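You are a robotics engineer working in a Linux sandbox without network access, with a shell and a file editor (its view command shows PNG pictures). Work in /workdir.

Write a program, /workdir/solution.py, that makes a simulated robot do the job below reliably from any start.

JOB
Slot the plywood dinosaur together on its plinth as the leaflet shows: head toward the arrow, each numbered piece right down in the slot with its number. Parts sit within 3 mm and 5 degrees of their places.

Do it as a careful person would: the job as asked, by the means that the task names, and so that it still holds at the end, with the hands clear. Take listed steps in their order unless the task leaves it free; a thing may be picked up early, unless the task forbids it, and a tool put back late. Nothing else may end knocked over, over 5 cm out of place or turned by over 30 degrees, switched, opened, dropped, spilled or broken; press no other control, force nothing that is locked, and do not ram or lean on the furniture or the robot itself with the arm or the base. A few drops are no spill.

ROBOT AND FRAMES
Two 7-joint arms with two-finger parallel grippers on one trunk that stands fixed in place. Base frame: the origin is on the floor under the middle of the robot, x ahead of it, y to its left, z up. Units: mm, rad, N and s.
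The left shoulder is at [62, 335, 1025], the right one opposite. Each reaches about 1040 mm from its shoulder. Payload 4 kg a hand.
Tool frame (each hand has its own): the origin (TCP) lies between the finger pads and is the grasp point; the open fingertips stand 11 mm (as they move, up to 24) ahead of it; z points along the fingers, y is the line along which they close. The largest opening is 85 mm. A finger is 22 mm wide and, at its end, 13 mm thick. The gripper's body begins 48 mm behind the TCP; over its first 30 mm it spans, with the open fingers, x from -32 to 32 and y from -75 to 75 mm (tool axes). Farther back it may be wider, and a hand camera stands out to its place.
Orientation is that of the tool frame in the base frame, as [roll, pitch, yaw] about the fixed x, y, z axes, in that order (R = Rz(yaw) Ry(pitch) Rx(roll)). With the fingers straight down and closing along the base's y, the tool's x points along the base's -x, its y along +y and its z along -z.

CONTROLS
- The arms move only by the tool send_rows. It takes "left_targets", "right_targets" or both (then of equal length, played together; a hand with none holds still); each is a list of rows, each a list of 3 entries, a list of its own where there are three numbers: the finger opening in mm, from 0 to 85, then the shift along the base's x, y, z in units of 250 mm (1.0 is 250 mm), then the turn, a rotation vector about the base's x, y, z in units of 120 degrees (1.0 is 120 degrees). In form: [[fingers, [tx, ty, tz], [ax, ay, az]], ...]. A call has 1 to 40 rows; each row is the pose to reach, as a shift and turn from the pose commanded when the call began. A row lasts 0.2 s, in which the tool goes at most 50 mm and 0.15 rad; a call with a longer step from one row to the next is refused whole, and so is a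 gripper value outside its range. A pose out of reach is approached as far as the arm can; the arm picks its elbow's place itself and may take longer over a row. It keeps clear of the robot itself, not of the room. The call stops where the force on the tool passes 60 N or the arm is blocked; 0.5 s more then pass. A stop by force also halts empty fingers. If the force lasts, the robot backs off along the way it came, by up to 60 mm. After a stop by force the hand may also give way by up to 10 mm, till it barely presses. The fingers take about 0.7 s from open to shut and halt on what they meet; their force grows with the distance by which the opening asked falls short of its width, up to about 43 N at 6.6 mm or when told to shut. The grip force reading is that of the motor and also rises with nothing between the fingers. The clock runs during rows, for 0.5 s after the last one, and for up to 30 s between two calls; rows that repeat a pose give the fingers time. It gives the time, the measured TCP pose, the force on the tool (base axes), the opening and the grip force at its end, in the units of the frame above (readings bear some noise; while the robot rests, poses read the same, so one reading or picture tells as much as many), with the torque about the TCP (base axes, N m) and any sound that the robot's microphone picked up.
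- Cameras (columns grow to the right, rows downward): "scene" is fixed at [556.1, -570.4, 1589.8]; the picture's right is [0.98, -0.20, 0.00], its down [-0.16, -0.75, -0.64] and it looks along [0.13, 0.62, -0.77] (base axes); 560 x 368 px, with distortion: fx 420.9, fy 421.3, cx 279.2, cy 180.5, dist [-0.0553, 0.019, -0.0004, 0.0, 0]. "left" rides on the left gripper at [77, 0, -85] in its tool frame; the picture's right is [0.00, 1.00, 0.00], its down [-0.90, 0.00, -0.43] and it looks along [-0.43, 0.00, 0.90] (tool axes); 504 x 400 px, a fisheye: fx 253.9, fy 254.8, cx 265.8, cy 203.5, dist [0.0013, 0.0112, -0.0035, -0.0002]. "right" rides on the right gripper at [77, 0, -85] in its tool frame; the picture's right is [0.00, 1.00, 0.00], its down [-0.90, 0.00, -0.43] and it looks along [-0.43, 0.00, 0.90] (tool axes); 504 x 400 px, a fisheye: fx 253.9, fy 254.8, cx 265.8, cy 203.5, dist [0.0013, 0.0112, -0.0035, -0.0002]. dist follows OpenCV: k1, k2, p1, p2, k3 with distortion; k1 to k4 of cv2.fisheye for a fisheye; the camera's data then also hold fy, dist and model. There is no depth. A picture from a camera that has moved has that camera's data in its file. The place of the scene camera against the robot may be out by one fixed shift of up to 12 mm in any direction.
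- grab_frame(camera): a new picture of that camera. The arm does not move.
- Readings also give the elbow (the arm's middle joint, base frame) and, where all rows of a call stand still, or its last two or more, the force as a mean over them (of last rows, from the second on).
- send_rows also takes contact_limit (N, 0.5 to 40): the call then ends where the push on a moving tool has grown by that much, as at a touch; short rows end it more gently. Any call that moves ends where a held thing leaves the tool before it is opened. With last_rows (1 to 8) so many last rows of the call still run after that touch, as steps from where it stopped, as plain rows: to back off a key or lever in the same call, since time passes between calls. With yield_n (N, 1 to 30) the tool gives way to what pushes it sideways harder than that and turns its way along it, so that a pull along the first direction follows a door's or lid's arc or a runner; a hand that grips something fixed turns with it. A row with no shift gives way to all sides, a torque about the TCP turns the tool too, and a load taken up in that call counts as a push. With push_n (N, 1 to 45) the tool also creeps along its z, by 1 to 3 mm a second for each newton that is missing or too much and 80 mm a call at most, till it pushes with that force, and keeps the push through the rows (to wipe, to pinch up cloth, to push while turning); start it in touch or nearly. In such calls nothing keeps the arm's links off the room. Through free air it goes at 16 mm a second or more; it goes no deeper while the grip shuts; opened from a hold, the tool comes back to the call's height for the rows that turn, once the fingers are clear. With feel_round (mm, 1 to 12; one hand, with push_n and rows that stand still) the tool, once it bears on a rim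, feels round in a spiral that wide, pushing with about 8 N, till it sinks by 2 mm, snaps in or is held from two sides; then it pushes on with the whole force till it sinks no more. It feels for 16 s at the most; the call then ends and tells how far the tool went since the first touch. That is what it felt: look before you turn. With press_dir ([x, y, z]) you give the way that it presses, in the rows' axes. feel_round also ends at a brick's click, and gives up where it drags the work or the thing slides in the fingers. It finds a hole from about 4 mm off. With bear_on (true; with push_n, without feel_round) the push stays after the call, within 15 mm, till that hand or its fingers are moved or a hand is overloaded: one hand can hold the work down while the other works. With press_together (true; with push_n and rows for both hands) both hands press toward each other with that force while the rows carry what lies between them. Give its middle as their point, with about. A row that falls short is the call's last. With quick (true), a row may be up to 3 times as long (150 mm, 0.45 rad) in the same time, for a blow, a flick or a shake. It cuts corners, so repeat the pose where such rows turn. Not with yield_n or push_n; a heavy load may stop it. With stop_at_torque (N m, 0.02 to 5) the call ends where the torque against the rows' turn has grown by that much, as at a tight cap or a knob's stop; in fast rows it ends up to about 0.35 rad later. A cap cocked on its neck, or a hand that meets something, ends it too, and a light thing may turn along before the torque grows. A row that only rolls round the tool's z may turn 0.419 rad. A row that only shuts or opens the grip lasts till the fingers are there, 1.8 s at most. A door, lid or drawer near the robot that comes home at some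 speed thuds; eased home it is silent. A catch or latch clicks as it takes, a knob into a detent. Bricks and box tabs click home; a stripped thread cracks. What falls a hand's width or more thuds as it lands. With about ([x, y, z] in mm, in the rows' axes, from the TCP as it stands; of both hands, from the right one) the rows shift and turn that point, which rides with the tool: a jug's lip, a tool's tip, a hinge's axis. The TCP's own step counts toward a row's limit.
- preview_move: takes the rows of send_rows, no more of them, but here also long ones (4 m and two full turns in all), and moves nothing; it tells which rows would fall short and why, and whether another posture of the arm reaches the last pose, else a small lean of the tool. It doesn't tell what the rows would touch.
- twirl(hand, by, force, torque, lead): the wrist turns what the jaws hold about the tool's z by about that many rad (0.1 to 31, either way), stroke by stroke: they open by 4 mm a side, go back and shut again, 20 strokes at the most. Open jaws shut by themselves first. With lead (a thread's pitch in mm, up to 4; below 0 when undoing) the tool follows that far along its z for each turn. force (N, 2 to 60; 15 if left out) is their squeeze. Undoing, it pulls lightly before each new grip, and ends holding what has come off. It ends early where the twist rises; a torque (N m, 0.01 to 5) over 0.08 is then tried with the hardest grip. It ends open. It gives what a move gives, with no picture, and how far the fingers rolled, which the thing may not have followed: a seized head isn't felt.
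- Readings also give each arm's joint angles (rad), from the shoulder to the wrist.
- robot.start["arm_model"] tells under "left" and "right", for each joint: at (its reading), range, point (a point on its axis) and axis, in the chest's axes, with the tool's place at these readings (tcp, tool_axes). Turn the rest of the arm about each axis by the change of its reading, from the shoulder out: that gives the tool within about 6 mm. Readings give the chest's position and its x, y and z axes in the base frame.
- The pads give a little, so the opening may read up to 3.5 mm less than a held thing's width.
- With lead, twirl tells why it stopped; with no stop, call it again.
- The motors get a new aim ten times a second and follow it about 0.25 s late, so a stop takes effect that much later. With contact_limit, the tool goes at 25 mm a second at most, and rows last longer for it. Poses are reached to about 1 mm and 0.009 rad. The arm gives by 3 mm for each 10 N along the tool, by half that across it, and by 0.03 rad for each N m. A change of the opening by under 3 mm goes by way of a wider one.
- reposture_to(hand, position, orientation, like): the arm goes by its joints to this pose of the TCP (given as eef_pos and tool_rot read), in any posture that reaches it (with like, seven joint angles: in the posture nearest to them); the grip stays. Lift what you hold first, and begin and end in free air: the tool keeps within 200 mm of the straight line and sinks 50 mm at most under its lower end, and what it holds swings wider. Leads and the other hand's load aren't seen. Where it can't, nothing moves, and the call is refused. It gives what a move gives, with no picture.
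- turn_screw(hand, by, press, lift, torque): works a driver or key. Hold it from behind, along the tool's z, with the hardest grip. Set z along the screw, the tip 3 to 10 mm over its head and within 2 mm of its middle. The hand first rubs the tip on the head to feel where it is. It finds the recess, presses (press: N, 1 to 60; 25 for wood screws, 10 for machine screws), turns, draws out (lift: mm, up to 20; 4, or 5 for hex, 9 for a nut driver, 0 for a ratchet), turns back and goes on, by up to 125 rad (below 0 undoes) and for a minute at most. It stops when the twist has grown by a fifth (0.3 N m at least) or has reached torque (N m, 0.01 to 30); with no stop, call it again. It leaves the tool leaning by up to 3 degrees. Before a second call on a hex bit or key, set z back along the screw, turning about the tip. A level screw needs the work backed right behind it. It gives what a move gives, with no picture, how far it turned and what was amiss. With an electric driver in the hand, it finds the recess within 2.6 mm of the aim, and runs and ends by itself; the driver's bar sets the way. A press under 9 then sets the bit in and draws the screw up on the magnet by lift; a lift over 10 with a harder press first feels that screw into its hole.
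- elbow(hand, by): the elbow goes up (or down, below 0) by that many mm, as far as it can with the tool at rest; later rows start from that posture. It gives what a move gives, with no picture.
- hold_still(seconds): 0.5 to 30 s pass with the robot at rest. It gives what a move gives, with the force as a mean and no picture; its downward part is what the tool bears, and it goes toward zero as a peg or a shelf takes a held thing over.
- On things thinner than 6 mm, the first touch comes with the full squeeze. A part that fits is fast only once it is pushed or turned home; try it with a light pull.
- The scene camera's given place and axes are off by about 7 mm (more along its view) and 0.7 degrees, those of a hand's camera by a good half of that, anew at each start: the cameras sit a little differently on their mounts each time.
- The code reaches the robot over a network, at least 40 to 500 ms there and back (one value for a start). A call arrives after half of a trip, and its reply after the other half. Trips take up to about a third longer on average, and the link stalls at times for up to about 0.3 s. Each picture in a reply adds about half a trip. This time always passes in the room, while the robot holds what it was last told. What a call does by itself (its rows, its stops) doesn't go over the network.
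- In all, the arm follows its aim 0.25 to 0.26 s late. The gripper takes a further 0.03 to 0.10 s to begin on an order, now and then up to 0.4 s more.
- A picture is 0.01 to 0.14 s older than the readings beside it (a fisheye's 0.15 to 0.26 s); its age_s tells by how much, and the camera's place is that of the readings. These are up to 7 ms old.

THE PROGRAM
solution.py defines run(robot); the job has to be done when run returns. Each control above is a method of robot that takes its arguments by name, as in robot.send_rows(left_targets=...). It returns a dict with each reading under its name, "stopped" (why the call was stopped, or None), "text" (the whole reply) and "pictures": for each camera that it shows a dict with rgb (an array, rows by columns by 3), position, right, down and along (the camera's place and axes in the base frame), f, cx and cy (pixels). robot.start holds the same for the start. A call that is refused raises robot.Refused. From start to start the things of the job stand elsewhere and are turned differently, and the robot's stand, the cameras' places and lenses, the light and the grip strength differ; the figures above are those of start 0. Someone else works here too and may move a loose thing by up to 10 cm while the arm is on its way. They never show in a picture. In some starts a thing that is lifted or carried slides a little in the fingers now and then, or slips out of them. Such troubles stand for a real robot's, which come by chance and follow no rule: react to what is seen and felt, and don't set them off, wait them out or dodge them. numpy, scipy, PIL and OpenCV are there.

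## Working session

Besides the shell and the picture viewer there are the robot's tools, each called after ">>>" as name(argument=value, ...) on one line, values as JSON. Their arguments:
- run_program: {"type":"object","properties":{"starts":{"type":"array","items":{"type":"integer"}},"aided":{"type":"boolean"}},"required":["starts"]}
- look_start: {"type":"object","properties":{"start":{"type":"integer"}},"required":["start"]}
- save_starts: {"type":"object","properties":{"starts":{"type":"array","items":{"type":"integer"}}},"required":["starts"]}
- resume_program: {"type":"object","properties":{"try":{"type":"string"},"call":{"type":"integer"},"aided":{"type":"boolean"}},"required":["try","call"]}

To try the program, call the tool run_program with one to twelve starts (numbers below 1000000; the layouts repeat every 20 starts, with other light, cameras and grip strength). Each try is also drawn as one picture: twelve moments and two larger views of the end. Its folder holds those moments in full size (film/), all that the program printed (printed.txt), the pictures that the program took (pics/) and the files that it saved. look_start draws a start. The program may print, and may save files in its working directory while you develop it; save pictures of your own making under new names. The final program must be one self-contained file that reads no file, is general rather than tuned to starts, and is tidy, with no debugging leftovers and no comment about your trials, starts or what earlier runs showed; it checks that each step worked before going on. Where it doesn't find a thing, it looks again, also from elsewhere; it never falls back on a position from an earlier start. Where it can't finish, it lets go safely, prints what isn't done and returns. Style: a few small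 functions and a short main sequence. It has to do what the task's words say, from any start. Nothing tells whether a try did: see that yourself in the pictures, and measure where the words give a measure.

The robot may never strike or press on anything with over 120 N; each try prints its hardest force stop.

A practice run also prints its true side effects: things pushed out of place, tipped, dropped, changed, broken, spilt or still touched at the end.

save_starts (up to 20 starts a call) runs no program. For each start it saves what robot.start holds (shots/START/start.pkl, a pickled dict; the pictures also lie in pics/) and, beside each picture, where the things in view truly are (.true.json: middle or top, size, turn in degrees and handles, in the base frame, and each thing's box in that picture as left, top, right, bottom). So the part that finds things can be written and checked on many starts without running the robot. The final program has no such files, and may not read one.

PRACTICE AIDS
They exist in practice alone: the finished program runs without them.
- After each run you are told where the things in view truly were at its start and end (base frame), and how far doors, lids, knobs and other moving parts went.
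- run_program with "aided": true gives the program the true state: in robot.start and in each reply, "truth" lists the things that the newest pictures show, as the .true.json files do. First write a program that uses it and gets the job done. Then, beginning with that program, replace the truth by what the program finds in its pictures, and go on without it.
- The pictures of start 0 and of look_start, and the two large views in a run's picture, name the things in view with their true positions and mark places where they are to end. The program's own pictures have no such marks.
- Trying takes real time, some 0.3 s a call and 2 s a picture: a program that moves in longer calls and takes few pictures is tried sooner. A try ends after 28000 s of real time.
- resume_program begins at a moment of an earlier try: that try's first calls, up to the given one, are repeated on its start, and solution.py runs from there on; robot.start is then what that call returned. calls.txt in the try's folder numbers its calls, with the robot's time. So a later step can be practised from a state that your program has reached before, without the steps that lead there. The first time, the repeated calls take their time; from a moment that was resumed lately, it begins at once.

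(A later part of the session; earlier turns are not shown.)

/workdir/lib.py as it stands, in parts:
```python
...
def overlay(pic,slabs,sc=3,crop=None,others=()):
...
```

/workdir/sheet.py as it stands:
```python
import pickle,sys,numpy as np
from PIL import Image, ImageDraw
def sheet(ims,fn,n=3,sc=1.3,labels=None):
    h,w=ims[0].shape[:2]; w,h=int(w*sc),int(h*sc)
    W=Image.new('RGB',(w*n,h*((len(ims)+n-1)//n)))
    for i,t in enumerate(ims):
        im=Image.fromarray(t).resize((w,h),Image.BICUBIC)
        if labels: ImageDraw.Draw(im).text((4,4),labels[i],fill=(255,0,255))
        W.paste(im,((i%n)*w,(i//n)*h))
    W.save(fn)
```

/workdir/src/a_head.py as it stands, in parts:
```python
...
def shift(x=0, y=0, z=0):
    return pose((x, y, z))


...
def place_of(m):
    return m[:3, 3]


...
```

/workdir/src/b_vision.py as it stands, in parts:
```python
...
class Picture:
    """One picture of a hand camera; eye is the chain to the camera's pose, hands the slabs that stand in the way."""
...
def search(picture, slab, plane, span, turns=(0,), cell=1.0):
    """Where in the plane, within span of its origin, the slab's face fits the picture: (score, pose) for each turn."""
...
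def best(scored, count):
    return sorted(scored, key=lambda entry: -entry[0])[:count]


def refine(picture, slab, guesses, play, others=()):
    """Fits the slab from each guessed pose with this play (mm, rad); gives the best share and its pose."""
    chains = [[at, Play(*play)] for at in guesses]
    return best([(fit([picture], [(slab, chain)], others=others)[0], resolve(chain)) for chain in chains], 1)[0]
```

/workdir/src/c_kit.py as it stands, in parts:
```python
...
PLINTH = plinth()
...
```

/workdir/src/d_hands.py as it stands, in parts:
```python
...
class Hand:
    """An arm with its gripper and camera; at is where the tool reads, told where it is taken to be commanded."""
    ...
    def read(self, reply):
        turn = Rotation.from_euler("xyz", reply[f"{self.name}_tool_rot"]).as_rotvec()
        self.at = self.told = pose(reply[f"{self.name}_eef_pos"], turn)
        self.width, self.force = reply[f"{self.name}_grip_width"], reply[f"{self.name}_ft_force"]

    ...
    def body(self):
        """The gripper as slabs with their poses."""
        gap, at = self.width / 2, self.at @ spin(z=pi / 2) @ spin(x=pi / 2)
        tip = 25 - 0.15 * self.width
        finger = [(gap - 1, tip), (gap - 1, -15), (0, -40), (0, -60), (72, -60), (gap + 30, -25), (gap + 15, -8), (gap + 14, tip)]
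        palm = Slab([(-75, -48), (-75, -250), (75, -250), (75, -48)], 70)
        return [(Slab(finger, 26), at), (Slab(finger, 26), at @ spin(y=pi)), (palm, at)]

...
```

```bash
cd /workdir && cat src/d_hands.py src/e_setup.py
```

```text
# ---------------------------------------------------------------- the hands

TABLE = 740
CLEAR = TABLE + 280
UPRIGHT = (0, 0.7, 0, 1.5, 0, 0.9, 0)
SIDELONG = (0, 1, 0.45, 1.4, 1.7, -1.5, 0.7)


class Trouble(Exception):
    """A step that didn't work."""


def aim(point, heading, tilt=0.0):
    """The tool at this point, its camera toward the heading and its fingers tilted that way from straight down."""
    return shift(*point) @ spin(z=heading) @ spin(y=-tilt) @ spin(x=pi)


def view(point, away, heading, tilt, roll=0.0):
    """The tool's pose for its camera to see this point, clear of the fingers, along the line that aim() gives."""
    return aim(point, heading, tilt) @ spin(z=roll) @ shift(z=-away) @ spin(y=radians(10)) @ shift(-77, 0, 85)


class Hand:
    """An arm with its gripper and camera; at is where the tool reads, told where it is taken to be commanded."""

    def __init__(self, robot, name, side):
        self.robot, self.name, self.shoulder = robot, name, np.array([62, 335 * side, 1025])
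        self.opening, self.lens, self.other = 85.0, Play(4, 0.007), None
        self.read(robot.start)

    def read(self, reply):
        turn = Rotation.from_euler("xyz", reply[f"{self.name}_tool_rot"]).as_rotvec()
        self.at = self.told = pose(reply[f"{self.name}_eef_pos"], turn)
        self.width, self.force = reply[f"{self.name}_grip_width"], reply[f"{self.name}_ft_force"]

    def move(self, *path, step=45, **options):
        """Sends the tool through these poses; tells whether it was stopped on the way."""
        rows = []
        for start, end in zip([self.told, *path], path):
            count = int(max(distance(start, end) / step, norm(turn_of(end @ inv(start))) / 0.14)) + 1
            for part in range(1, count + 1):
                at = between(start, end, part / count)
                rows.append([self.opening, ((place_of(at) - place_of(self.told)) / 250).tolist(),
                             (turn_of(at @ inv(self.told)) / radians(120)).tolist()])
        reply = self.robot.send_rows(**{f"{self.name}_targets": rows + rows[-1:]}, **options)
        self.read(reply)
        if not reply["stopped"] and distance(self.at, path[-1]) < 3:
            self.told = between(path[-1], self.at, 0.5)
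        return bool(reply["stopped"])

    def go(self, *path, within=5.0, **options):
        """Like move, through free air: the tool has to arrive, and corrects itself till it is that near."""
        for _ in range(8):
            if self.move(*path, **options):
                raise Trouble(f"the {self.name} hand was stopped on its way")
            if distance(self.at, path[-1]) < within:
                return
            path = path[-1:]
        if distance(self.at, path[-1]) > 5:
            raise Trouble(f"the {self.name} hand didn't get to its place")

    def reaches(self, at):
        return norm(apply(at, (0, 0, -310)) - self.shoulder) < 712

    def leaned(self, at):
        """This pose, with the wrist leaned toward the shoulder as far as it takes to reach it."""
        axis = unit(np.cross(self.shoulder - place_of(at), at[:3, 2]))
        return next(filter(self.reaches, (turned(at, lean * axis) for lean in np.arange(0, 1, 0.02))), at)

    def rise(self):
        if place_of(self.at)[2] < CLEAR - 20:
            self.go(self.leaned(raised(self.told, CLEAR)))

    def swing(self, goal, posture):
        """Goes by the joints into the posture most like this one; where no way is found, it starts from nearer."""
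        for _ in range(5):
            try:
                self.read(self.robot.reposture_to(hand=self.name, position=place_of(goal).tolist(), like=list(posture),
                                                  orientation=Rotation.from_matrix(goal[:3, :3]).as_euler("xyz").tolist()))
                break
            except self.robot.Refused:
                self.move(self.leaned(between(self.told, goal, 0.35)))
        if distance(self.at, goal) > 20:
            raise Trouble(f"the {self.name} hand didn't get across")

    def travel(self, goal, posture=UPRIGHT):
        """Goes up, across, and down to the goal."""
        self.rise()
        self.swing(self.leaned(raised(goal, CLEAR)), posture)
        self.go(goal)

    def park(self):
        self.travel(aim((500, 1.2 * self.shoulder[1], CLEAR), 0))

    def grip(self, opening):
        """Sets the fingers, with the arm at rest."""
        self.opening = float(opening)
        self.read(self.robot.send_rows(**{f"{self.name}_targets": [[self.opening, [0, 0, 0], [0, 0, 0]]] * 2}))

    def holds(self):
        return self.opening == 0 and self.width > 2.5

    def body(self):
        """The gripper as slabs with their poses."""
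        gap, at = self.width / 2, self.at @ spin(z=pi / 2) @ spin(x=pi / 2)
        tip = 25 - 0.15 * self.width
        finger = [(gap - 1, tip), (gap - 1, -15), (0, -40), (0, -60), (72, -60), (gap + 30, -25), (gap + 15, -8), (gap + 14, tip)]
        palm = Slab([(-75, -48), (-75, -250), (75, -250), (75, -48)], 70)
        return [(Slab(finger, 26), at), (Slab(finger, 26), at @ spin(y=pi)), (palm, at)]

    def look(self):
        data = self.robot.grab_frame(camera=self.name)["pictures"][self.name]
        return Picture(data, self.lens, self.body() + self.other.body())


# ---------------------------------------------------------------- the plinth

def overview(hand, y):
    hand.travel(aim((560, y, CLEAR), 0, radians(20)))
    return hand.look()


class Model:
    """The plinth's pose as last seen, and the pieces that are in it."""

    def __init__(self):
        self.at, self.built = None, []

    def things(self, base):
        """The plinth and its pieces as fit() takes them; base is the chain to the model's pose."""
        pieces = [(piece.slab, [*base, piece.seat, Play((0.4, 0.3, 0.7), (0.015, 0.004, 0.008))]) for piece in self.built]
        return [(PLINTH, [*base, shift(z=-PLINTH.thick / 2)]), *pieces]

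    def slabs(self):
        return [(slab, resolve(chain)) for slab, chain in self.things([self.at])]

    def find(self, hand, near):
        """Finds the model from above, round this y."""
        for y in (near, near - 120, near + 80):
            picture, plane = overview(hand, y), shift(660, y, TABLE + PLINTH.thick / 2)
            guesses = best(search(picture, PLINTH, plane, (200, 240), radians(np.arange(0, 360, 3)), 2), 6)
            bases = [[at @ shift(z=PLINTH.thick / 2), Play((4, 4, 0), (0, 0, 0.05))] for _, at in guesses]
            share, base = best([(fit([picture], self.things(base)).mean(), base) for base in bases], 1)[0]
            LOG("plinth", share, place_of(resolve(base)), np.degrees(heading_of(resolve(base))))  # DEV
            if share > 0.3:
                self.at = resolve(base)
                return
        raise Trouble("the plinth isn't in sight")


def upright_over(plinth, point):
    """The tool straight down over this point of the plinth, its fingers in line with it."""
    return aim(apply(plinth, point), heading_of(plinth) % pi - pi / 2)


def still_there(hand, plinth):
    share, at = refine(hand.look(), PLINTH, [plinth @ shift(z=-PLINTH.thick / 2)], ((4, 4, 0), (0, 0, 0.05)))
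    LOG("  still there", share, place_of(at))  # DEV
    return share > 0.2


def drag_plinth(hand, plinth, goal):
    """Slides the plinth to this place with the open fingertips pressed on it."""
    top, way = upright_over(plinth, (0, 0, 11)), shift(*(goal - place_of(plinth))[:2])
    hand.opening = 85.0
    hand.go(shift(z=130) @ top)
    if still_there(hand, plinth):
        hand.go(shift(z=8) @ top)
        if hand.move(shift(z=-8) @ top, step=3, contact_limit=5):
            hand.move(hand.told, hand.told, push_n=15)
            hand.move(way @ hand.told, step=20, push_n=15)
        hand.move(shift(z=60) @ hand.told)


def turn_plinth(hand, plinth, angle):
    """Turns the plinth by about this angle, pushing one end of a long side round the other end."""
    def swung(end, part):
        return plinth @ shift(x=-70 * end) @ spin(z=angle * part) @ shift(x=70 * end) @ inv(plinth)

    end = min((1, -1), key=lambda end: apply(swung(end, 1), place_of(plinth)) @ [0.3, 1, 0])
    side = -end * np.sign(angle)
    touch, clear = (upright_over(plinth, (60 * end, side * y, 14)) for y in (63, 80))
    hand.opening = 0.0
    hand.go(shift(z=130) @ clear)
    if still_there(hand, plinth):
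        hand.go(shift(z=20) @ clear)
        if not hand.move(clear, step=5, contact_limit=6):
            hand.move(touch, *[swung(end, part) @ touch for part in np.linspace(0.1, 1, 10)], step=12)
            hand.move(swung(end, 1) @ clear)
        hand.move(shift(z=60) @ hand.told)


def bring_plinth(hand, model, rack):
    """Brings the plinth beside the rack, where both hands reach every slot."""
    goal = rack.at @ shift(-51, -286, PLINTH.thick - RACK.thick) @ spin(z=radians(228))
    clearing = apply(rack.at, (-45, -320, 0))
    for _ in range(16):
        model.find(hand, clearing[1])
        angle = turn_of(goal @ inv(model.at))[2]
        if abs(angle) < radians(5) and distance(model.at, goal) < 10:
            return
        if abs(angle) < radians(5):
            drag_plinth(hand, model.at, place_of(goal))
        elif norm(place_of(model.at) - clearing) > 30:
            drag_plinth(hand, model.at, clearing)
        else:
            turn_plinth(hand, model.at, np.clip(angle, -1.1, 1.1))
    raise Trouble("the plinth wouldn't come to the working place")


def calibrate(hand, model, heading):
    """Finds how the hand's camera sits on its mount, from four looks at the plinth."""
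    pictures, hand.opening, hand.lens = [], 85.0, Play(4, 0.007)
    for turn, roll in [(0, 90), (-45, 0), (45, 0), (0, -90)]:
        hand.travel(view(place_of(model.at), 230, heading + radians(turn), radians(30), radians(roll)))
        pictures.append(hand.look())
    base = [model.at, Play((6, 6, 2), (0, 0, 0.03))]
    share = fit(pictures, model.things(base), (12, 8, 5, 3, 2, 1.5))[0]
    LOG("calibrate", share, place_of(resolve(base)), hand.lens.x * hand.lens.spread * [1, 1, 1, 1000, 1000, 1000])  # DEV
    hand.park()
    if share < 0.45:
        raise Trouble("the plinth isn't where it was seen")
    model.at, hand.lens = resolve(base), resolve([hand.lens])


# ---------------------------------------------------------------- the rack

class Rack:
    """The blue rack's pose, and those of the pieces that stand in its grooves."""

    def __init__(self):
        self.at, self.spots = None, {}

    def find(self, hand):
        for y in (200, 100, 300, 400):
            points, picture = grid(shift(640, y, TABLE + RACK.thick), (300, 450), 2), overview(hand, y)
            redness = picture.read(picture.channels[..., 1], points)
            blue = np.uint8(redness < np.percentile(redness, 75) - 0.48)
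            blue = cv2.morphologyEx(cv2.morphologyEx(blue, cv2.MORPH_OPEN, np.ones((3, 3))), cv2.MORPH_CLOSE, np.ones((15, 15)))
            for contour in cv2.findContours(blue, cv2.RETR_EXTERNAL, cv2.CHAIN_APPROX_SIMPLE)[0]:
                middle, size, angle = cv2.minAreaRect(np.float32(points[contour[:, 0, 1], contour[:, 0, 0], :2]))
                if np.allclose(sorted(size), 2 * RACK.high[:2], atol=20):
                    self.at = shift(*middle, TABLE + RACK.thick) @ spin(z=radians((angle + 45) % 90 - 45))
                    LOG("rack", place_of(self.at), heading_of(self.at))  # DEV
                    return
        raise Trouble("the rack isn't in sight")

    def view(self, point):
        return view(point, 220, heading_of(self.at), radians(40), pi / 2)

    def standing(self, picture, piece, at, lean=0.01):
        """How well a piece that stands in a groove about here fits the picture, and its pose."""
        foot, block = raised(at, place_of(self.at)[2] - 9), (RACK, self.at @ shift(z=-RACK.thick / 2))
        return refine(picture, piece.slab, [foot], ((3, 0.7, 1.5), (lean, 0.005, 0.005)), [block])

    def survey(self, hand, pieces):
        """Finds these pieces in the grooves by their shapes."""
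        self.find(hand)
        hand.opening, self.spots = 26.0, {}
        hand.travel(self.view(apply(self.at, (-56, 110, 25))))
        guesses = {piece: [] for piece in pieces}
        for x, y in [(-56, 110), (-56, 0), (-56, -110), (56, -110), (56, 0), (56, 110)]:
            hand.go(self.view(apply(self.at, (x, y, 25))))
            picture = hand.look()
            for piece, groove in product(pieces, (x - 28, x + 28)):
                plane = self.at @ shift(groove, y, -9) @ spin(z=-pi / 2) @ spin(x=pi / 2)
                guesses[piece] += [(*search(picture, piece.slab, plane, (70, 6))[0], picture)]
        fits = [(*self.standing(picture, piece, at), piece) for piece in pieces for _, at, picture in best(guesses[piece], 4)]
        for share, at, piece in best(fits, len(fits)):
            if share > 0.35 and piece not in self.spots and all(distance(at, taken) > 25 for taken in self.spots.values()):
                self.spots[piece] = at
                LOG("  survey", piece.name, round(share, 2), place_of(at))  # DEV

    def locate(self, hand, piece):
        """A fresh look at the piece where it last stood; gives its pose, or None if it isn't there."""
        if piece in self.spots:
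            hand.opening = 26.0
            hand.travel(self.view(apply(self.spots[piece], (0, 30, 0))))
            share, at = self.standing(hand.look(), piece, self.spots[piece], 0.05)
            LOG("  stands", share, place_of(at))  # DEV
            if share > 0.35:
                return at
```

```bash
cd /workdir && cat src/f_job.py dev_log.py; echo ------; cat runs/014_start25/dev.txt | head -80; echo; cat runs/014_start12/dev.txt | head -40; ls runs | tail -20
```

```text
# ---------------------------------------------------------------- one piece

CARRY = TABLE + 155
HOVER = 35


def grip_on(piece, tilt):
    """The tool's pose in the piece's frame; the spine is held from its tail's side."""
    side = spin(y=pi) if piece is SPINE else np.eye(4)
    return shift(*piece.tips) @ side @ spin(z=tilt) @ spin(x=pi / 2) @ shift(z=-24)


def over_top(piece):
    """The shift, in the piece's frame, that takes the fingertips from their place on it to well over its top."""
    return shift(y=piece.slab.high[1] - piece.tips[1] + 20)


def pick(hand, piece, at, model):
    """Takes the standing piece with the least tilt that keeps it and its seat in reach; gives the grip."""
    places = [at @ over_top(piece), model.at @ piece.seat @ shift(y=piece.meets + HOVER)]
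    grips = [grip_on(piece, tilt) for tilt in radians(np.arange(20, 46, 5))]
    grip = next((grip for grip in grips if all(hand.reaches(place @ grip) for place in places)), grips[1])
    hand.opening = 26.0
    hand.travel(places[0] @ grip)
    hand.go(at @ grip, step=8, contact_limit=8, within=2)
    hand.grip(0)
    LOG("  picked", piece.name, hand.width, place_of(hand.at) - place_of(at @ grip), np.degrees(turn_of(inv(grip_on(piece, 0)) @ grip)))  # DEV
    if not 4 < hand.width < 8:
        hand.grip(26)
        raise Trouble(f"the fingers missed the {piece.name}")
    grip = inv(at) @ hand.at
    hand.go(shift(z=15) @ hand.told, step=8)
    return grip


def watch(hand, model, piece):
    """Sets the idle hand so that its camera sees the piece's face as it goes in."""
    point, heading = apply(model.at @ piece.seat, (0, piece.meets + 28, 0)), heading_of(model.at)
    if piece is SPINE:
        goal, posture = view(point, 230, heading + pi / 2, radians(55), pi / 2), UPRIGHT
    else:
        goal, posture = view(point, 180, heading - radians(160), radians(60), -pi / 2), SIDELONG
    hand.opening = 26.0
    if norm(turn_of(goal @ inv(hand.at))) > 0.2:
        hand.travel(goal @ shift(z=-80), posture)
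    if distance(hand.at, goal) > 8:
        hand.go(goal)


def sight(hand, model, piece, expected, out_of_plane):
    """Fits the model, and a piece that may have slid in its own plane, to both hands' pictures.

    Gives the piece's pose, and its seat as its supports really stand.
    """
    own, side = hand.look(), hand.other.look()
    guesses = [at for _, at in best(search(side, piece.slab, expected, (35, 35), radians(np.arange(-45, 46, 3))), 3)]
    (unmoved, _), (moved, near) = (refine(side, piece.slab, poses, ((2, 2, 0), (0, 0, 0.02)), model.slabs())
                                   for poses in ([expected], guesses))
    near = near if moved > unmoved + 0.15 else expected
    LOG("   guess", unmoved, moved)  # DEV
    loose = [near @ shift(*piece.tips), Play((2, 3, 0.25), (out_of_plane, 0.004, 0.03)), inv(shift(*piece.tips))]
    own.eye.append(Play(0.6, 0.001))
    side.eye.append(Play(1.5, 0.003))
    base = [model.at, Play((4, 4, 0.5), (0.001, 0.001, 0.02))]
    things = model.things(base)
    *shares, share = fit([own, side], [*things, (piece.slab, loose)], (8, 5, 3, 2, 1.5))
    DEV([own, side], [*things, (piece.slab, loose)])  # DEV
    LOG("  sight", np.array(shares), round(share, 2), "off", place_of(inv(expected) @ resolve(loose)), np.degrees(turn_of(inv(expected) @ resolve(loose))), "model", place_of(inv(model.at) @ resolve(base)))  # DEV
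    if np.mean(shares) < 0.25 or share < 0.3:
        raise Trouble(f"the model or the {piece.name} isn't where it should be")
    model.at = resolve(base)
    supports = [] if piece in LEGS else LEGS if piece is SPINE else [SPINE]
    seats = [resolve(chain) @ inv(part.seat) @ piece.seat for part, (_, chain) in zip(model.built, things[1:]) if part in supports]
    return resolve(loose), between(seats[0], seats[-1], 0.5) if seats else model.at @ piece.seat


def carry(hand, model, piece, grip):
    hand.go(hand.leaned(raised(hand.told @ inv(grip), CARRY) @ grip))
    hand.go(hand.leaned(raised(model.at @ piece.seat, CARRY) @ grip))


def lower(hand, piece, grip, seat):
    """Lowers the piece in short steps, keeping it in line, till the slots guide it; tells whether it went in."""
    for height in np.linspace(piece.meets + 3, piece.enters - 6, 3 if piece in LEGS else 6):
        for _ in range(6):
            if hand.move(seat @ shift(y=height) @ grip) or hand.force[2] > 4:
                LOG("   blocked", height, place_of(inv(seat) @ hand.at @ inv(grip)), hand.force)  # DEV
                return False
            across, _, along = place_of(inv(seat) @ hand.at @ inv(grip))
            LOG("   step", round(height, 1), place_of(inv(seat) @ hand.at @ inv(grip)), hand.force)  # DEV
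            if max(abs(across), abs(along)) < 0.8 or height < piece.enters - 5.5:
                break
    return True


def insert(hand, model, piece, grip):
    """Lines the held piece up by sight, lowers it and lets it slide home; gives its pose and its seat.

    It is never pressed down: a push on the head or the tail would lever the spine out of the legs.
    """
    seat = model.at @ piece.seat
    for _ in range(8):
        for height in (HOVER, 4):
            hand.go(seat @ shift(y=piece.meets + height) @ grip, step=15)
            if not hand.holds():
                raise Trouble(f"the {piece.name} slipped out of the fingers")
            held, seat = sight(hand, model, piece, hand.at @ inv(grip), 0.004)
            grip = inv(held) @ hand.at
        if lower(hand, piece, grip, seat):
            hand.grip(9.5)
            hand.go(shift(z=8) @ hand.told @ inv(grip) @ over_top(piece) @ grip, step=12)
            return sight(hand, model, piece, seat, 0.02)
    raise Trouble(f"the {piece.name} didn't enter its slot")


def seated(at, seat):
    return distance(at, seat) < 2 and norm(turn_of(inv(seat) @ at)) < radians(3.5)


def build_in(piece, left, right, rack, model):
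    """Fetches the piece and slots it in; whatever goes wrong, it looks again and tries anew."""
    hand = right if piece is SPINE else left
    for _ in range(5):
        try:
            if not hand.holds():
                at = rack.locate(left, piece)
                if at is None:
                    rack.survey(left, [part for part in KIT if part not in model.built])
                    at = rack.locate(left, piece)
                if at is None:
                    LOST(left, right, rack, piece)  # DEV
                    raise Trouble(f"the {piece.name} isn't in sight")
                if hand is right:
                    left.park()
                else:
                    watch(right, model, piece)
                grip = pick(hand, piece, at, model)
            carry(hand, model, piece, grip)
            watch(hand.other, model, piece)
            at, seat = insert(hand, model, piece, grip)
            LOG("  check", place_of(inv(seat) @ at), np.degrees(turn_of(inv(seat) @ at)))  # DEV
            if seated(at, seat):
                model.built.append(piece)
                return
            grip = pick(hand, piece, at, model)
        except Trouble as trouble:
            print(f"{piece.name}: {trouble}")
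            LOG("TROUBLE", trouble)  # DEV
            hand.rise()
            hand.other.rise()
            hand.park()
            model.find(hand.other, place_of(model.at)[1])
            hand.other.park()
    raise Trouble(f"the {piece.name} wouldn't go in")


def run(robot):
    left, right = Hand(robot, "left", 1), Hand(robot, "right", -1)
    left.other, right.other = right, left
    rack, model = Rack(), Model()
    right.park()
    rack.find(left)
    left.park()
    bring_plinth(right, model, rack)
    calibrate(right, model, radians(30))
    calibrate(left, model, radians(-42))
    rack.survey(left, KIT)
    for piece in KIT:
        LOG(piece.name)  # DEV
        build_in(piece, left, right, rack, model)
    left.park()
    right.park()


import pickle
np.set_printoptions(suppress=True, linewidth=220, precision=2)
RB=[None]
def LOG(*a):
    with open('dev.txt','a') as f: print('%3d'%len(RB[0].log), *[round(float(x),2) if isinstance(x,(float,np.floating)) else x for x in a], file=f)
class Logged:
    def __init__(s, robot):
        s.r, s.log, s.start, s.Refused = robot, [], robot.start, robot.Refused
    def __getattr__(s, name):
        def call(**kw):
            try:
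                o = getattr(s.r, name)(**kw)
            except s.Refused as e:
                s.log.append((name, kw, str(e))); LOG('   REFUSED', name, e); raise
            s.log.append((name, kw, o))
            for l in o['text'].split('\n'):
                if any(w in l for w in ('reach', 'sound', 'heard', 'thud', 'click')): LOG('   !', l[:200])
            if o['stopped']: LOG('   STOP', o['stopped'][:110])
            return o
        return call
_run = run
def run(robot):
    RB[0] = robot = Logged(robot)
    try:
        _run(robot)
        robot.grab_frame(camera='scene')
    except Abort:
        print('ABORT')
    finally:
        pickle.dump((robot.start, robot.log), open('log.pkl', 'wb'))
class Abort(Exception): pass
def LOST(left, right, rack, piece):
    LOG('LOST', piece.name)
    RB[0].grab_frame(camera='scene')
    for dy in (0, -200): overview(left, place_of(rack.at)[1] + dy)
    raise Abort
def DEV(pictures, things):
    ims=[]
    slabs=[(s,resolve(c)) for s,c in things]
    for pic in pictures:
        im=cv2.resize(pic.data['rgb'],None,fx=2,fy=2,interpolation=cv2.INTER_CUBIC)
        for k,(s,at) in enumerate(slabs):
            p,pull,miss,w=pic.match(s,at,[*slabs[:k],*slabs[k+1:]],1.5)
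            if not len(p): continue
            for q,m,ww in zip((pic.project(p)+.5)*2-.5,miss,w):
                cv2.circle(im,tuple(np.int32(q*4)),3,(0,255,0) if abs(m)<.8 and ww>.3 else (255,0,0),-1,cv2.LINE_AA,2)
        ims.append(im)
    cv2.imwrite(f'fit{len(RB[0].log):02d}.jpg',np.hstack(ims)[...,::-1],[cv2.IMWRITE_JPEG_QUALITY,88])
------
  5 rack [673. 128. 755.] 0.0
 10 plinth 0.7 [ 757.02 -271.89  758.  ] 44.37
 12   still there 0.72 [ 754.96 -272.29  749.  ]
 14    STOP stopped in row 7 (right hand): the force on the tool changed by as much as was asked; the commanded pose now l
 21 plinth 0.55 [ 629.88 -187.83  758.  ] 46.75
 23   still there 0.56 [ 628.06 -189.4   749.  ]
 32 plinth 0.56 [ 653.47 -275.35  758.  ] -4.24
 34   still there 0.18 [ 652.15 -273.65  749.  ]
 38 plinth 0.56 [ 651.31 -279.95  758.  ] -4.32
 40   still there 0.1 [ 651.07 -279.04  749.  ]
 44 plinth 0.56 [ 652.1  -278.84  758.  ] -4.22
 46   still there 0.1 [ 651.51 -278.38  749.  ]
 50 plinth 0.56 [ 652.3  -277.87  758.  ] -4.04
 52   still there 0.1 [ 651.68 -277.74  749.  ]
 56 plinth 0.56 [ 652.49 -277.63  758.  ] -4.17
 58   still there 0.1 [ 651.76 -277.5   749.  ]
 62 plinth 0.56 [ 652.26 -278.88  758.  ] -4.2
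 64   still there 0.1 [ 651.75 -278.42  749.  ]
 68 plinth 0.56 [ 652.33 -277.69  758.  ] -4.16
 70   still there 0.1 [ 651.66 -277.72  749.  ]
 74 plinth 0.56 [ 653.49 -277.53  758.  ] -4.16
 76   still there 0.11 [ 652.35 -277.38  749.  ]
 80 plinth 0.56 [ 653.46 -277.66  758.  ] -4.03
 82   still there 0.1 [ 652.28 -277.53  749.  ]
 86 plinth 0.56 [ 652.18 -279.96  758.  ] -4.21
 88   still there 0.1 [ 651.69 -278.98  749.  ]
 92 plinth 0.56 [ 652.32 -277.61  758.  ] -4.11
 94   still there 0.1 [ 651.8  -277.59  749.  ]
 98 plinth 0.56 [ 652.37 -279.9   758.  ] -4.3
100   still there 0.11 [ 651.75 -278.76  749.  ]
104 plinth 0.53 [ 652.59 -278.64  758.  ] -4.23
106   still there 0.09 [ 651.69 -278.31  749.  ]
110 plinth 0.56 [ 652.35 -277.71  758.  ] -4.12
112   still there 0.09 [ 651.5  -278.09  749.  ]

  5 rack [677. 226. 755.] 0.0
 10 plinth 0.56 [650.71 -86.35 758.  ] 49.35
 11    ! right hand out of reach, approached as far as the arm can: row 6 (row 6: joint 4 at its end (1 is at the shoulder); short by 14.0 mm and 0.052 rad)
 12    ! right hand out of reach, approached as far as the arm can: row 1 (row 1: joint 4 at its end (1 is at the shoulder); short by 13.0 mm and 0.052 rad)
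 13    ! right hand out of reach, approached as far as the arm can: row 1 (row 1: joint 4 at its end (1 is at the shoulder); short by 12.0 mm and 0.052 rad)
 14    ! right hand out of reach, approached as far as the arm can: row 1 (row 1: joint 4 at its end (1 is at the shoulder); short by 12.0 mm and 0.035 rad)
 15    ! right hand out of reach, approached as far as the arm can: row 1 (row 1: joint 4 at its end (1 is at the shoulder); short by 12.0 mm and 0.035 rad)
 16    ! right hand out of reach, approached as far as the arm can: row 1 (row 1: joint 4 at its end (1 is at the shoulder); short by 11.0 mm and 0.035 rad)
 17    ! right hand out of reach, approached as far as the arm can: row 1 (row 1: joint 4 at its end (1 is at the shoulder); short by 11.0 mm and 0.035 rad)
 18    ! right hand out of reach, approached as far as the arm can: row 1 (row 1: joint 4 at its end (1 is at the shoulder); short by 10.0 mm and 0.035 rad)
013_start14
013_start2
013_start3
013_start5
013_start6
013_start7
013_start8
013_start9
014_start12
014_start15
014_start16
014_start18
014_start19
014_start20
014_start25
014_start3
014_start45
014_start5
014_start8
014_start9
```

```bash
cd /workdir && cat lg.py pics.py lib.py; ls runs/014_start25 runs/014_start25/pics | head -60; python pics.py runs/014_start25 2,3,4,5,6,7,8,9 4 0.8
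```

```text
import sys,pickle,numpy as np
np.set_printoptions(suppress=True,linewidth=220,precision=1)
S,L=pickle.load(open('runs/'+sys.argv[1]+'/log.pkl','rb'))
a,b=int(sys.argv[2]),int(sys.argv[3])
for i,(n,kw,o) in list(enumerate(L))[a:b]:
    if isinstance(o,str): print(i,n,'REFUSED',o); continue
    h=kw.get('hand') or kw.get('camera') or ('left' if 'left_targets' in kw else 'right')
    if n=='grab_frame':
        t=[x for x in o.get('truth',[]) if 'plinth' in x['name']]
        print(i,n,h,[([x[k] for k in x if k in ('centre','center','middle','top','turn','yaw','pos','position')]) for x in t]); continue
    ex={k:v for k,v in kw.items() if k not in('left_targets','right_targets','hand','like','position','orientation')}
    print(i,n[:6],h[0],'t%.0f'%o['time_s'],len(kw.get(h+'_targets',[])),np.array(o[h+'_eef_pos']),'w',o[h+'_grip_width'],'F',np.array(o[h+'_ft_force']),ex,(o['stopped'] or '')[:50])
import sys,pickle,numpy as np
from sheet import sheet
S,L=pickle.load(open(sys.argv[1]+'/log.pkl','rb'))
P=[(i,k,p) for i,(n,kw,o) in enumerate(L) if n=='grab_frame' for k,p in o['pictures'].items()]
sel=eval('P['+sys.argv[2]+']') if ':' in sys.argv[2] else [P[int(a)] for a in sys.argv[2].split(',')]
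print(len(P),'pictures')
sheet([p['rgb'] for _,_,p in sel],'v/a.png',int(sys.argv[3]) if len(sys.argv)>3 else 3,float(sys.argv[4]) if len(sys.argv)>4 else 1.2,[f'{i} {k} {np.round(p["position"])}' for i,k,p in sel])
import glob
exec(''.join(open(f).read() for f in sorted(glob.glob('/workdir/src/*.py'))))
import pickle
from PIL import Image
from sheet import sheet
def overlay(pic,slabs,sc=3,crop=None,others=()):
    im=cv2.resize(pic.data['rgb'],None,fx=sc,fy=sc,interpolation=cv2.INTER_CUBIC); allp=[]
    for k,(s,at) in enumerate(slabs):
        p,pull,miss,w=pic.match(s,at,[*slabs[:k],*slabs[k+1:],*others],1.5)
        if not len(p): continue
        uv=(pic.project(p)+.5)*sc-.5; allp.append(uv)
        for q,m,ww in zip(uv,miss,w):
            cv2.circle(im,tuple(np.int32(q*4)),4,(0,255,0) if abs(m)<.8 and ww>.3 else (255,0,0),-1,cv2.LINE_AA,2)
    return im
runs/014_start25:
calls.txt
dev.txt
film
film.png
log.pkl
pics
printed.txt
solution.py

runs/014_start25/pics:
000_left.json
000_left.png
000_right.json
000_right.png
000_scene.json
000_scene.png
007_left.json
007_left.png
013_right.json
013_right.png
016_right.json
016_right.png
027_right.json
027_right.png
030_right.json
030_right.png
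041_right.json
041_right.png
044_right.json
044_right.png
049_right.json
049_right.png
052_right.json
052_right.png
057_right.json
057_right.png
060_right.json
060_right.png
065_right.json
065_right.png
068_right.json
068_right.png
073_right.json
073_right.png
076_right.json
076_right.png
081_right.json
081_right.png
083_right.json
083_right.png
088_right.json
088_right.png
091_right.json
091_right.png
095_right.json
095_right.png
098_right.json
098_right.png
102_right.json
33 pictures
```

View /workdir/v/a.png

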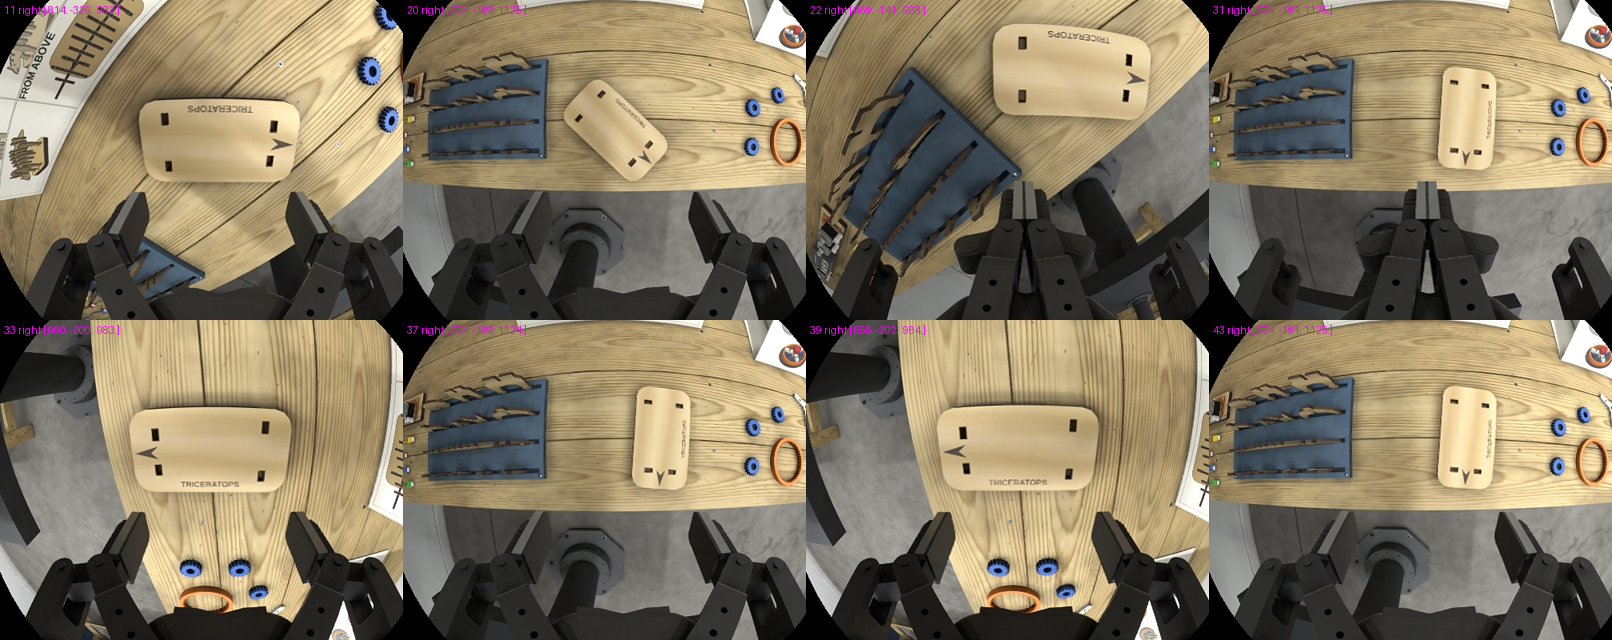

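```bash
cd /workdir && cat > t1.py <<'E'
from lib import *
S,L=pickle.load(open('runs/014_start25/log.pkl','rb'))
class R: start=S
def hands_at(i):
    l,r=Hand(R,'left',1),Hand(R,'right',-1); l.other,r.other=r,l
    l.read(L[i][2]); r.read(L[i][2]); return l,r
ims=[]
for i,j in[(31,33),(37,39),(9,11),(20,22)]:
    l,r=hands_at(i); p0=Picture(L[i][2]['pictures']['right'],r.lens,r.body()+l.body())
    y=-192
    g=best(search(p0,PLINTH,shift(660,y,749),(200,240),radians(np.arange(0,360,3)),2),6)
    s,at=refine(p0,PLINTH,[a for _,a in g],((4,4,0),(0,0,.05)))
    print(s,place_of(at),r.lens.x)
    ims.append(overlay(p0,[(PLINTH,at)],2))
    l,r2=hands_at(j); p1=Picture(L[j][2]['pictures']['right'],r.lens,r2.body()+l.body())
    ims.append(overlay(p1,[(PLINTH,at)],2))
    s,at=refine(p1,PLINTH,[at],((4,4,0),(0,0,.05)))
    print(s,place_of(at),r.lens.x)
    ims.append(overlay(p1,[(PLINTH,at)],2))
sheet(ims[:6],'v/a.png',3,0.6)
E
python t1.py
```

```text
Traceback (most recent call last):
  File "/workdir/t1.py", line 9, in <module>
    l,r=hands_at(i); p0=Picture(L[i][2]['pictures']['right'],r.lens,r.body()+l.body())
        ~~~~~~~~^^^
  File "/workdir/t1.py", line 6, in hands_at
    l.read(L[i][2]); r.read(L[i][2]); return l,r
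    ~~~~~~^^^^^^^^^
  File "<string>", line 388, in read
KeyError: 'left_tool_rot'
```

View /workdir/v/a.png

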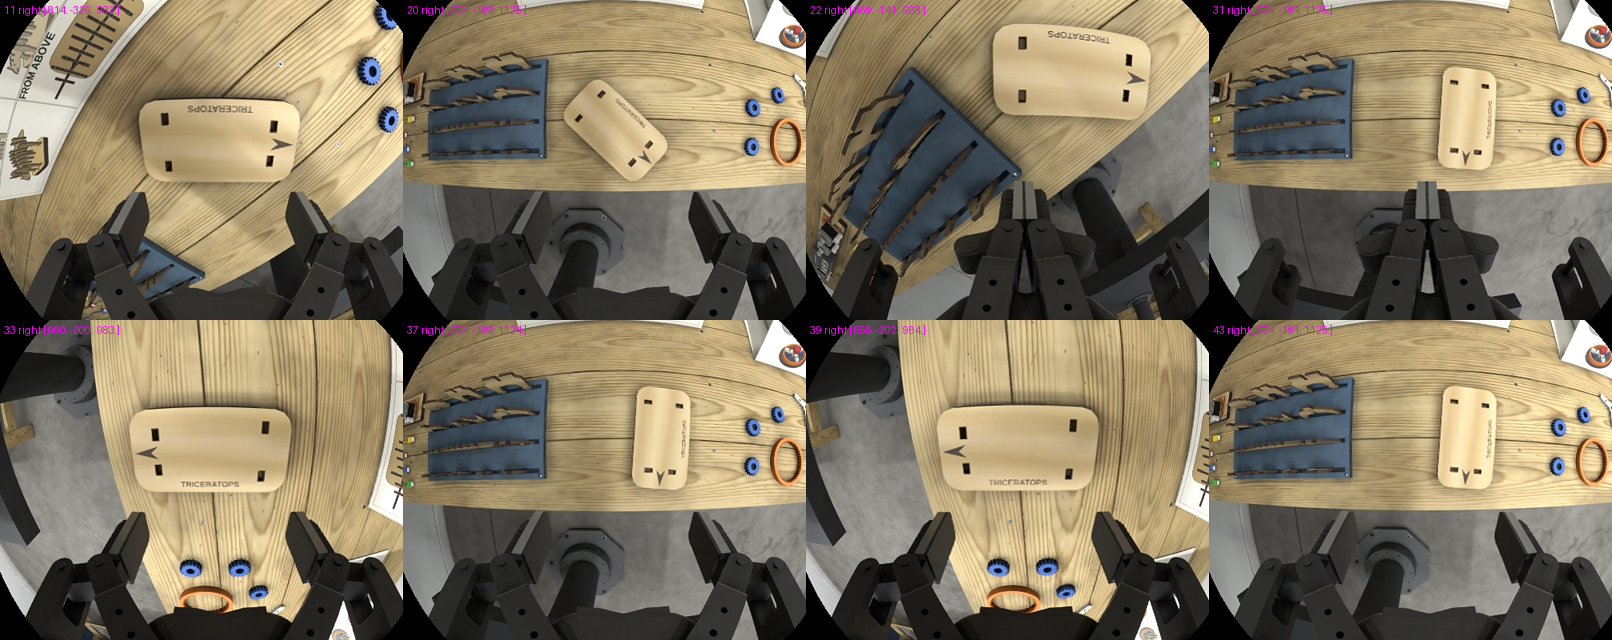

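```bash
cd /workdir && sed -i 's/l.read(L\[i\]\[2\]); r.read(L\[i\]\[2\])/l.read(L[i-1][2]); r.read(L[i-1][2])/' t1.py && python t1.py
```

```text
0.5618024544921572 [ 653.47007063 -277.6569343   749.        ] [ 0.49792541 -0.01264604  0.63205982 -0.12374827  0.06411967  0.28585019]
0.11046028383562115 [ 652.23135542 -277.3954022   749.        ] [ 0.31383426  0.02818191  0.03615443 -0.25276577  0.27963177  0.10287874]
0.563856951540958 [ 653.57585489 -278.69131487  749.        ] [ 0.53252152  0.01327698  0.59146049 -0.05988047  0.04644576  0.29152387]
0.10175565584269387 [ 652.30579526 -278.34232902  749.        ] [ 0.32314485  0.03900994  0.06208594 -0.19674786  0.22944073  0.07069644]
0.7035510855839209 [ 757.02300894 -271.88914345  749.        ] [ 0.24131053 -0.33151736  0.43158083 -0.57715833 -0.56124916 -0.20014555]
0.7183470829952567 [ 754.95703845 -272.28957248  749.        ] [-0.43704792 -0.35901448  0.07935518  0.00681797 -0.71239241 -0.26521144]
0.5498078194657104 [ 629.8214376  -191.32558986  749.        ] [ 0.15876789 -0.30180361  0.41802475  0.2892307  -0.08732786  0.22285335]
0.5624340179701225 [ 628.03206502 -191.279279    749.        ] [-0.29804446 -0.42851002  0.124106   -0.10231544 -0.70071367 -0.36807782]
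```

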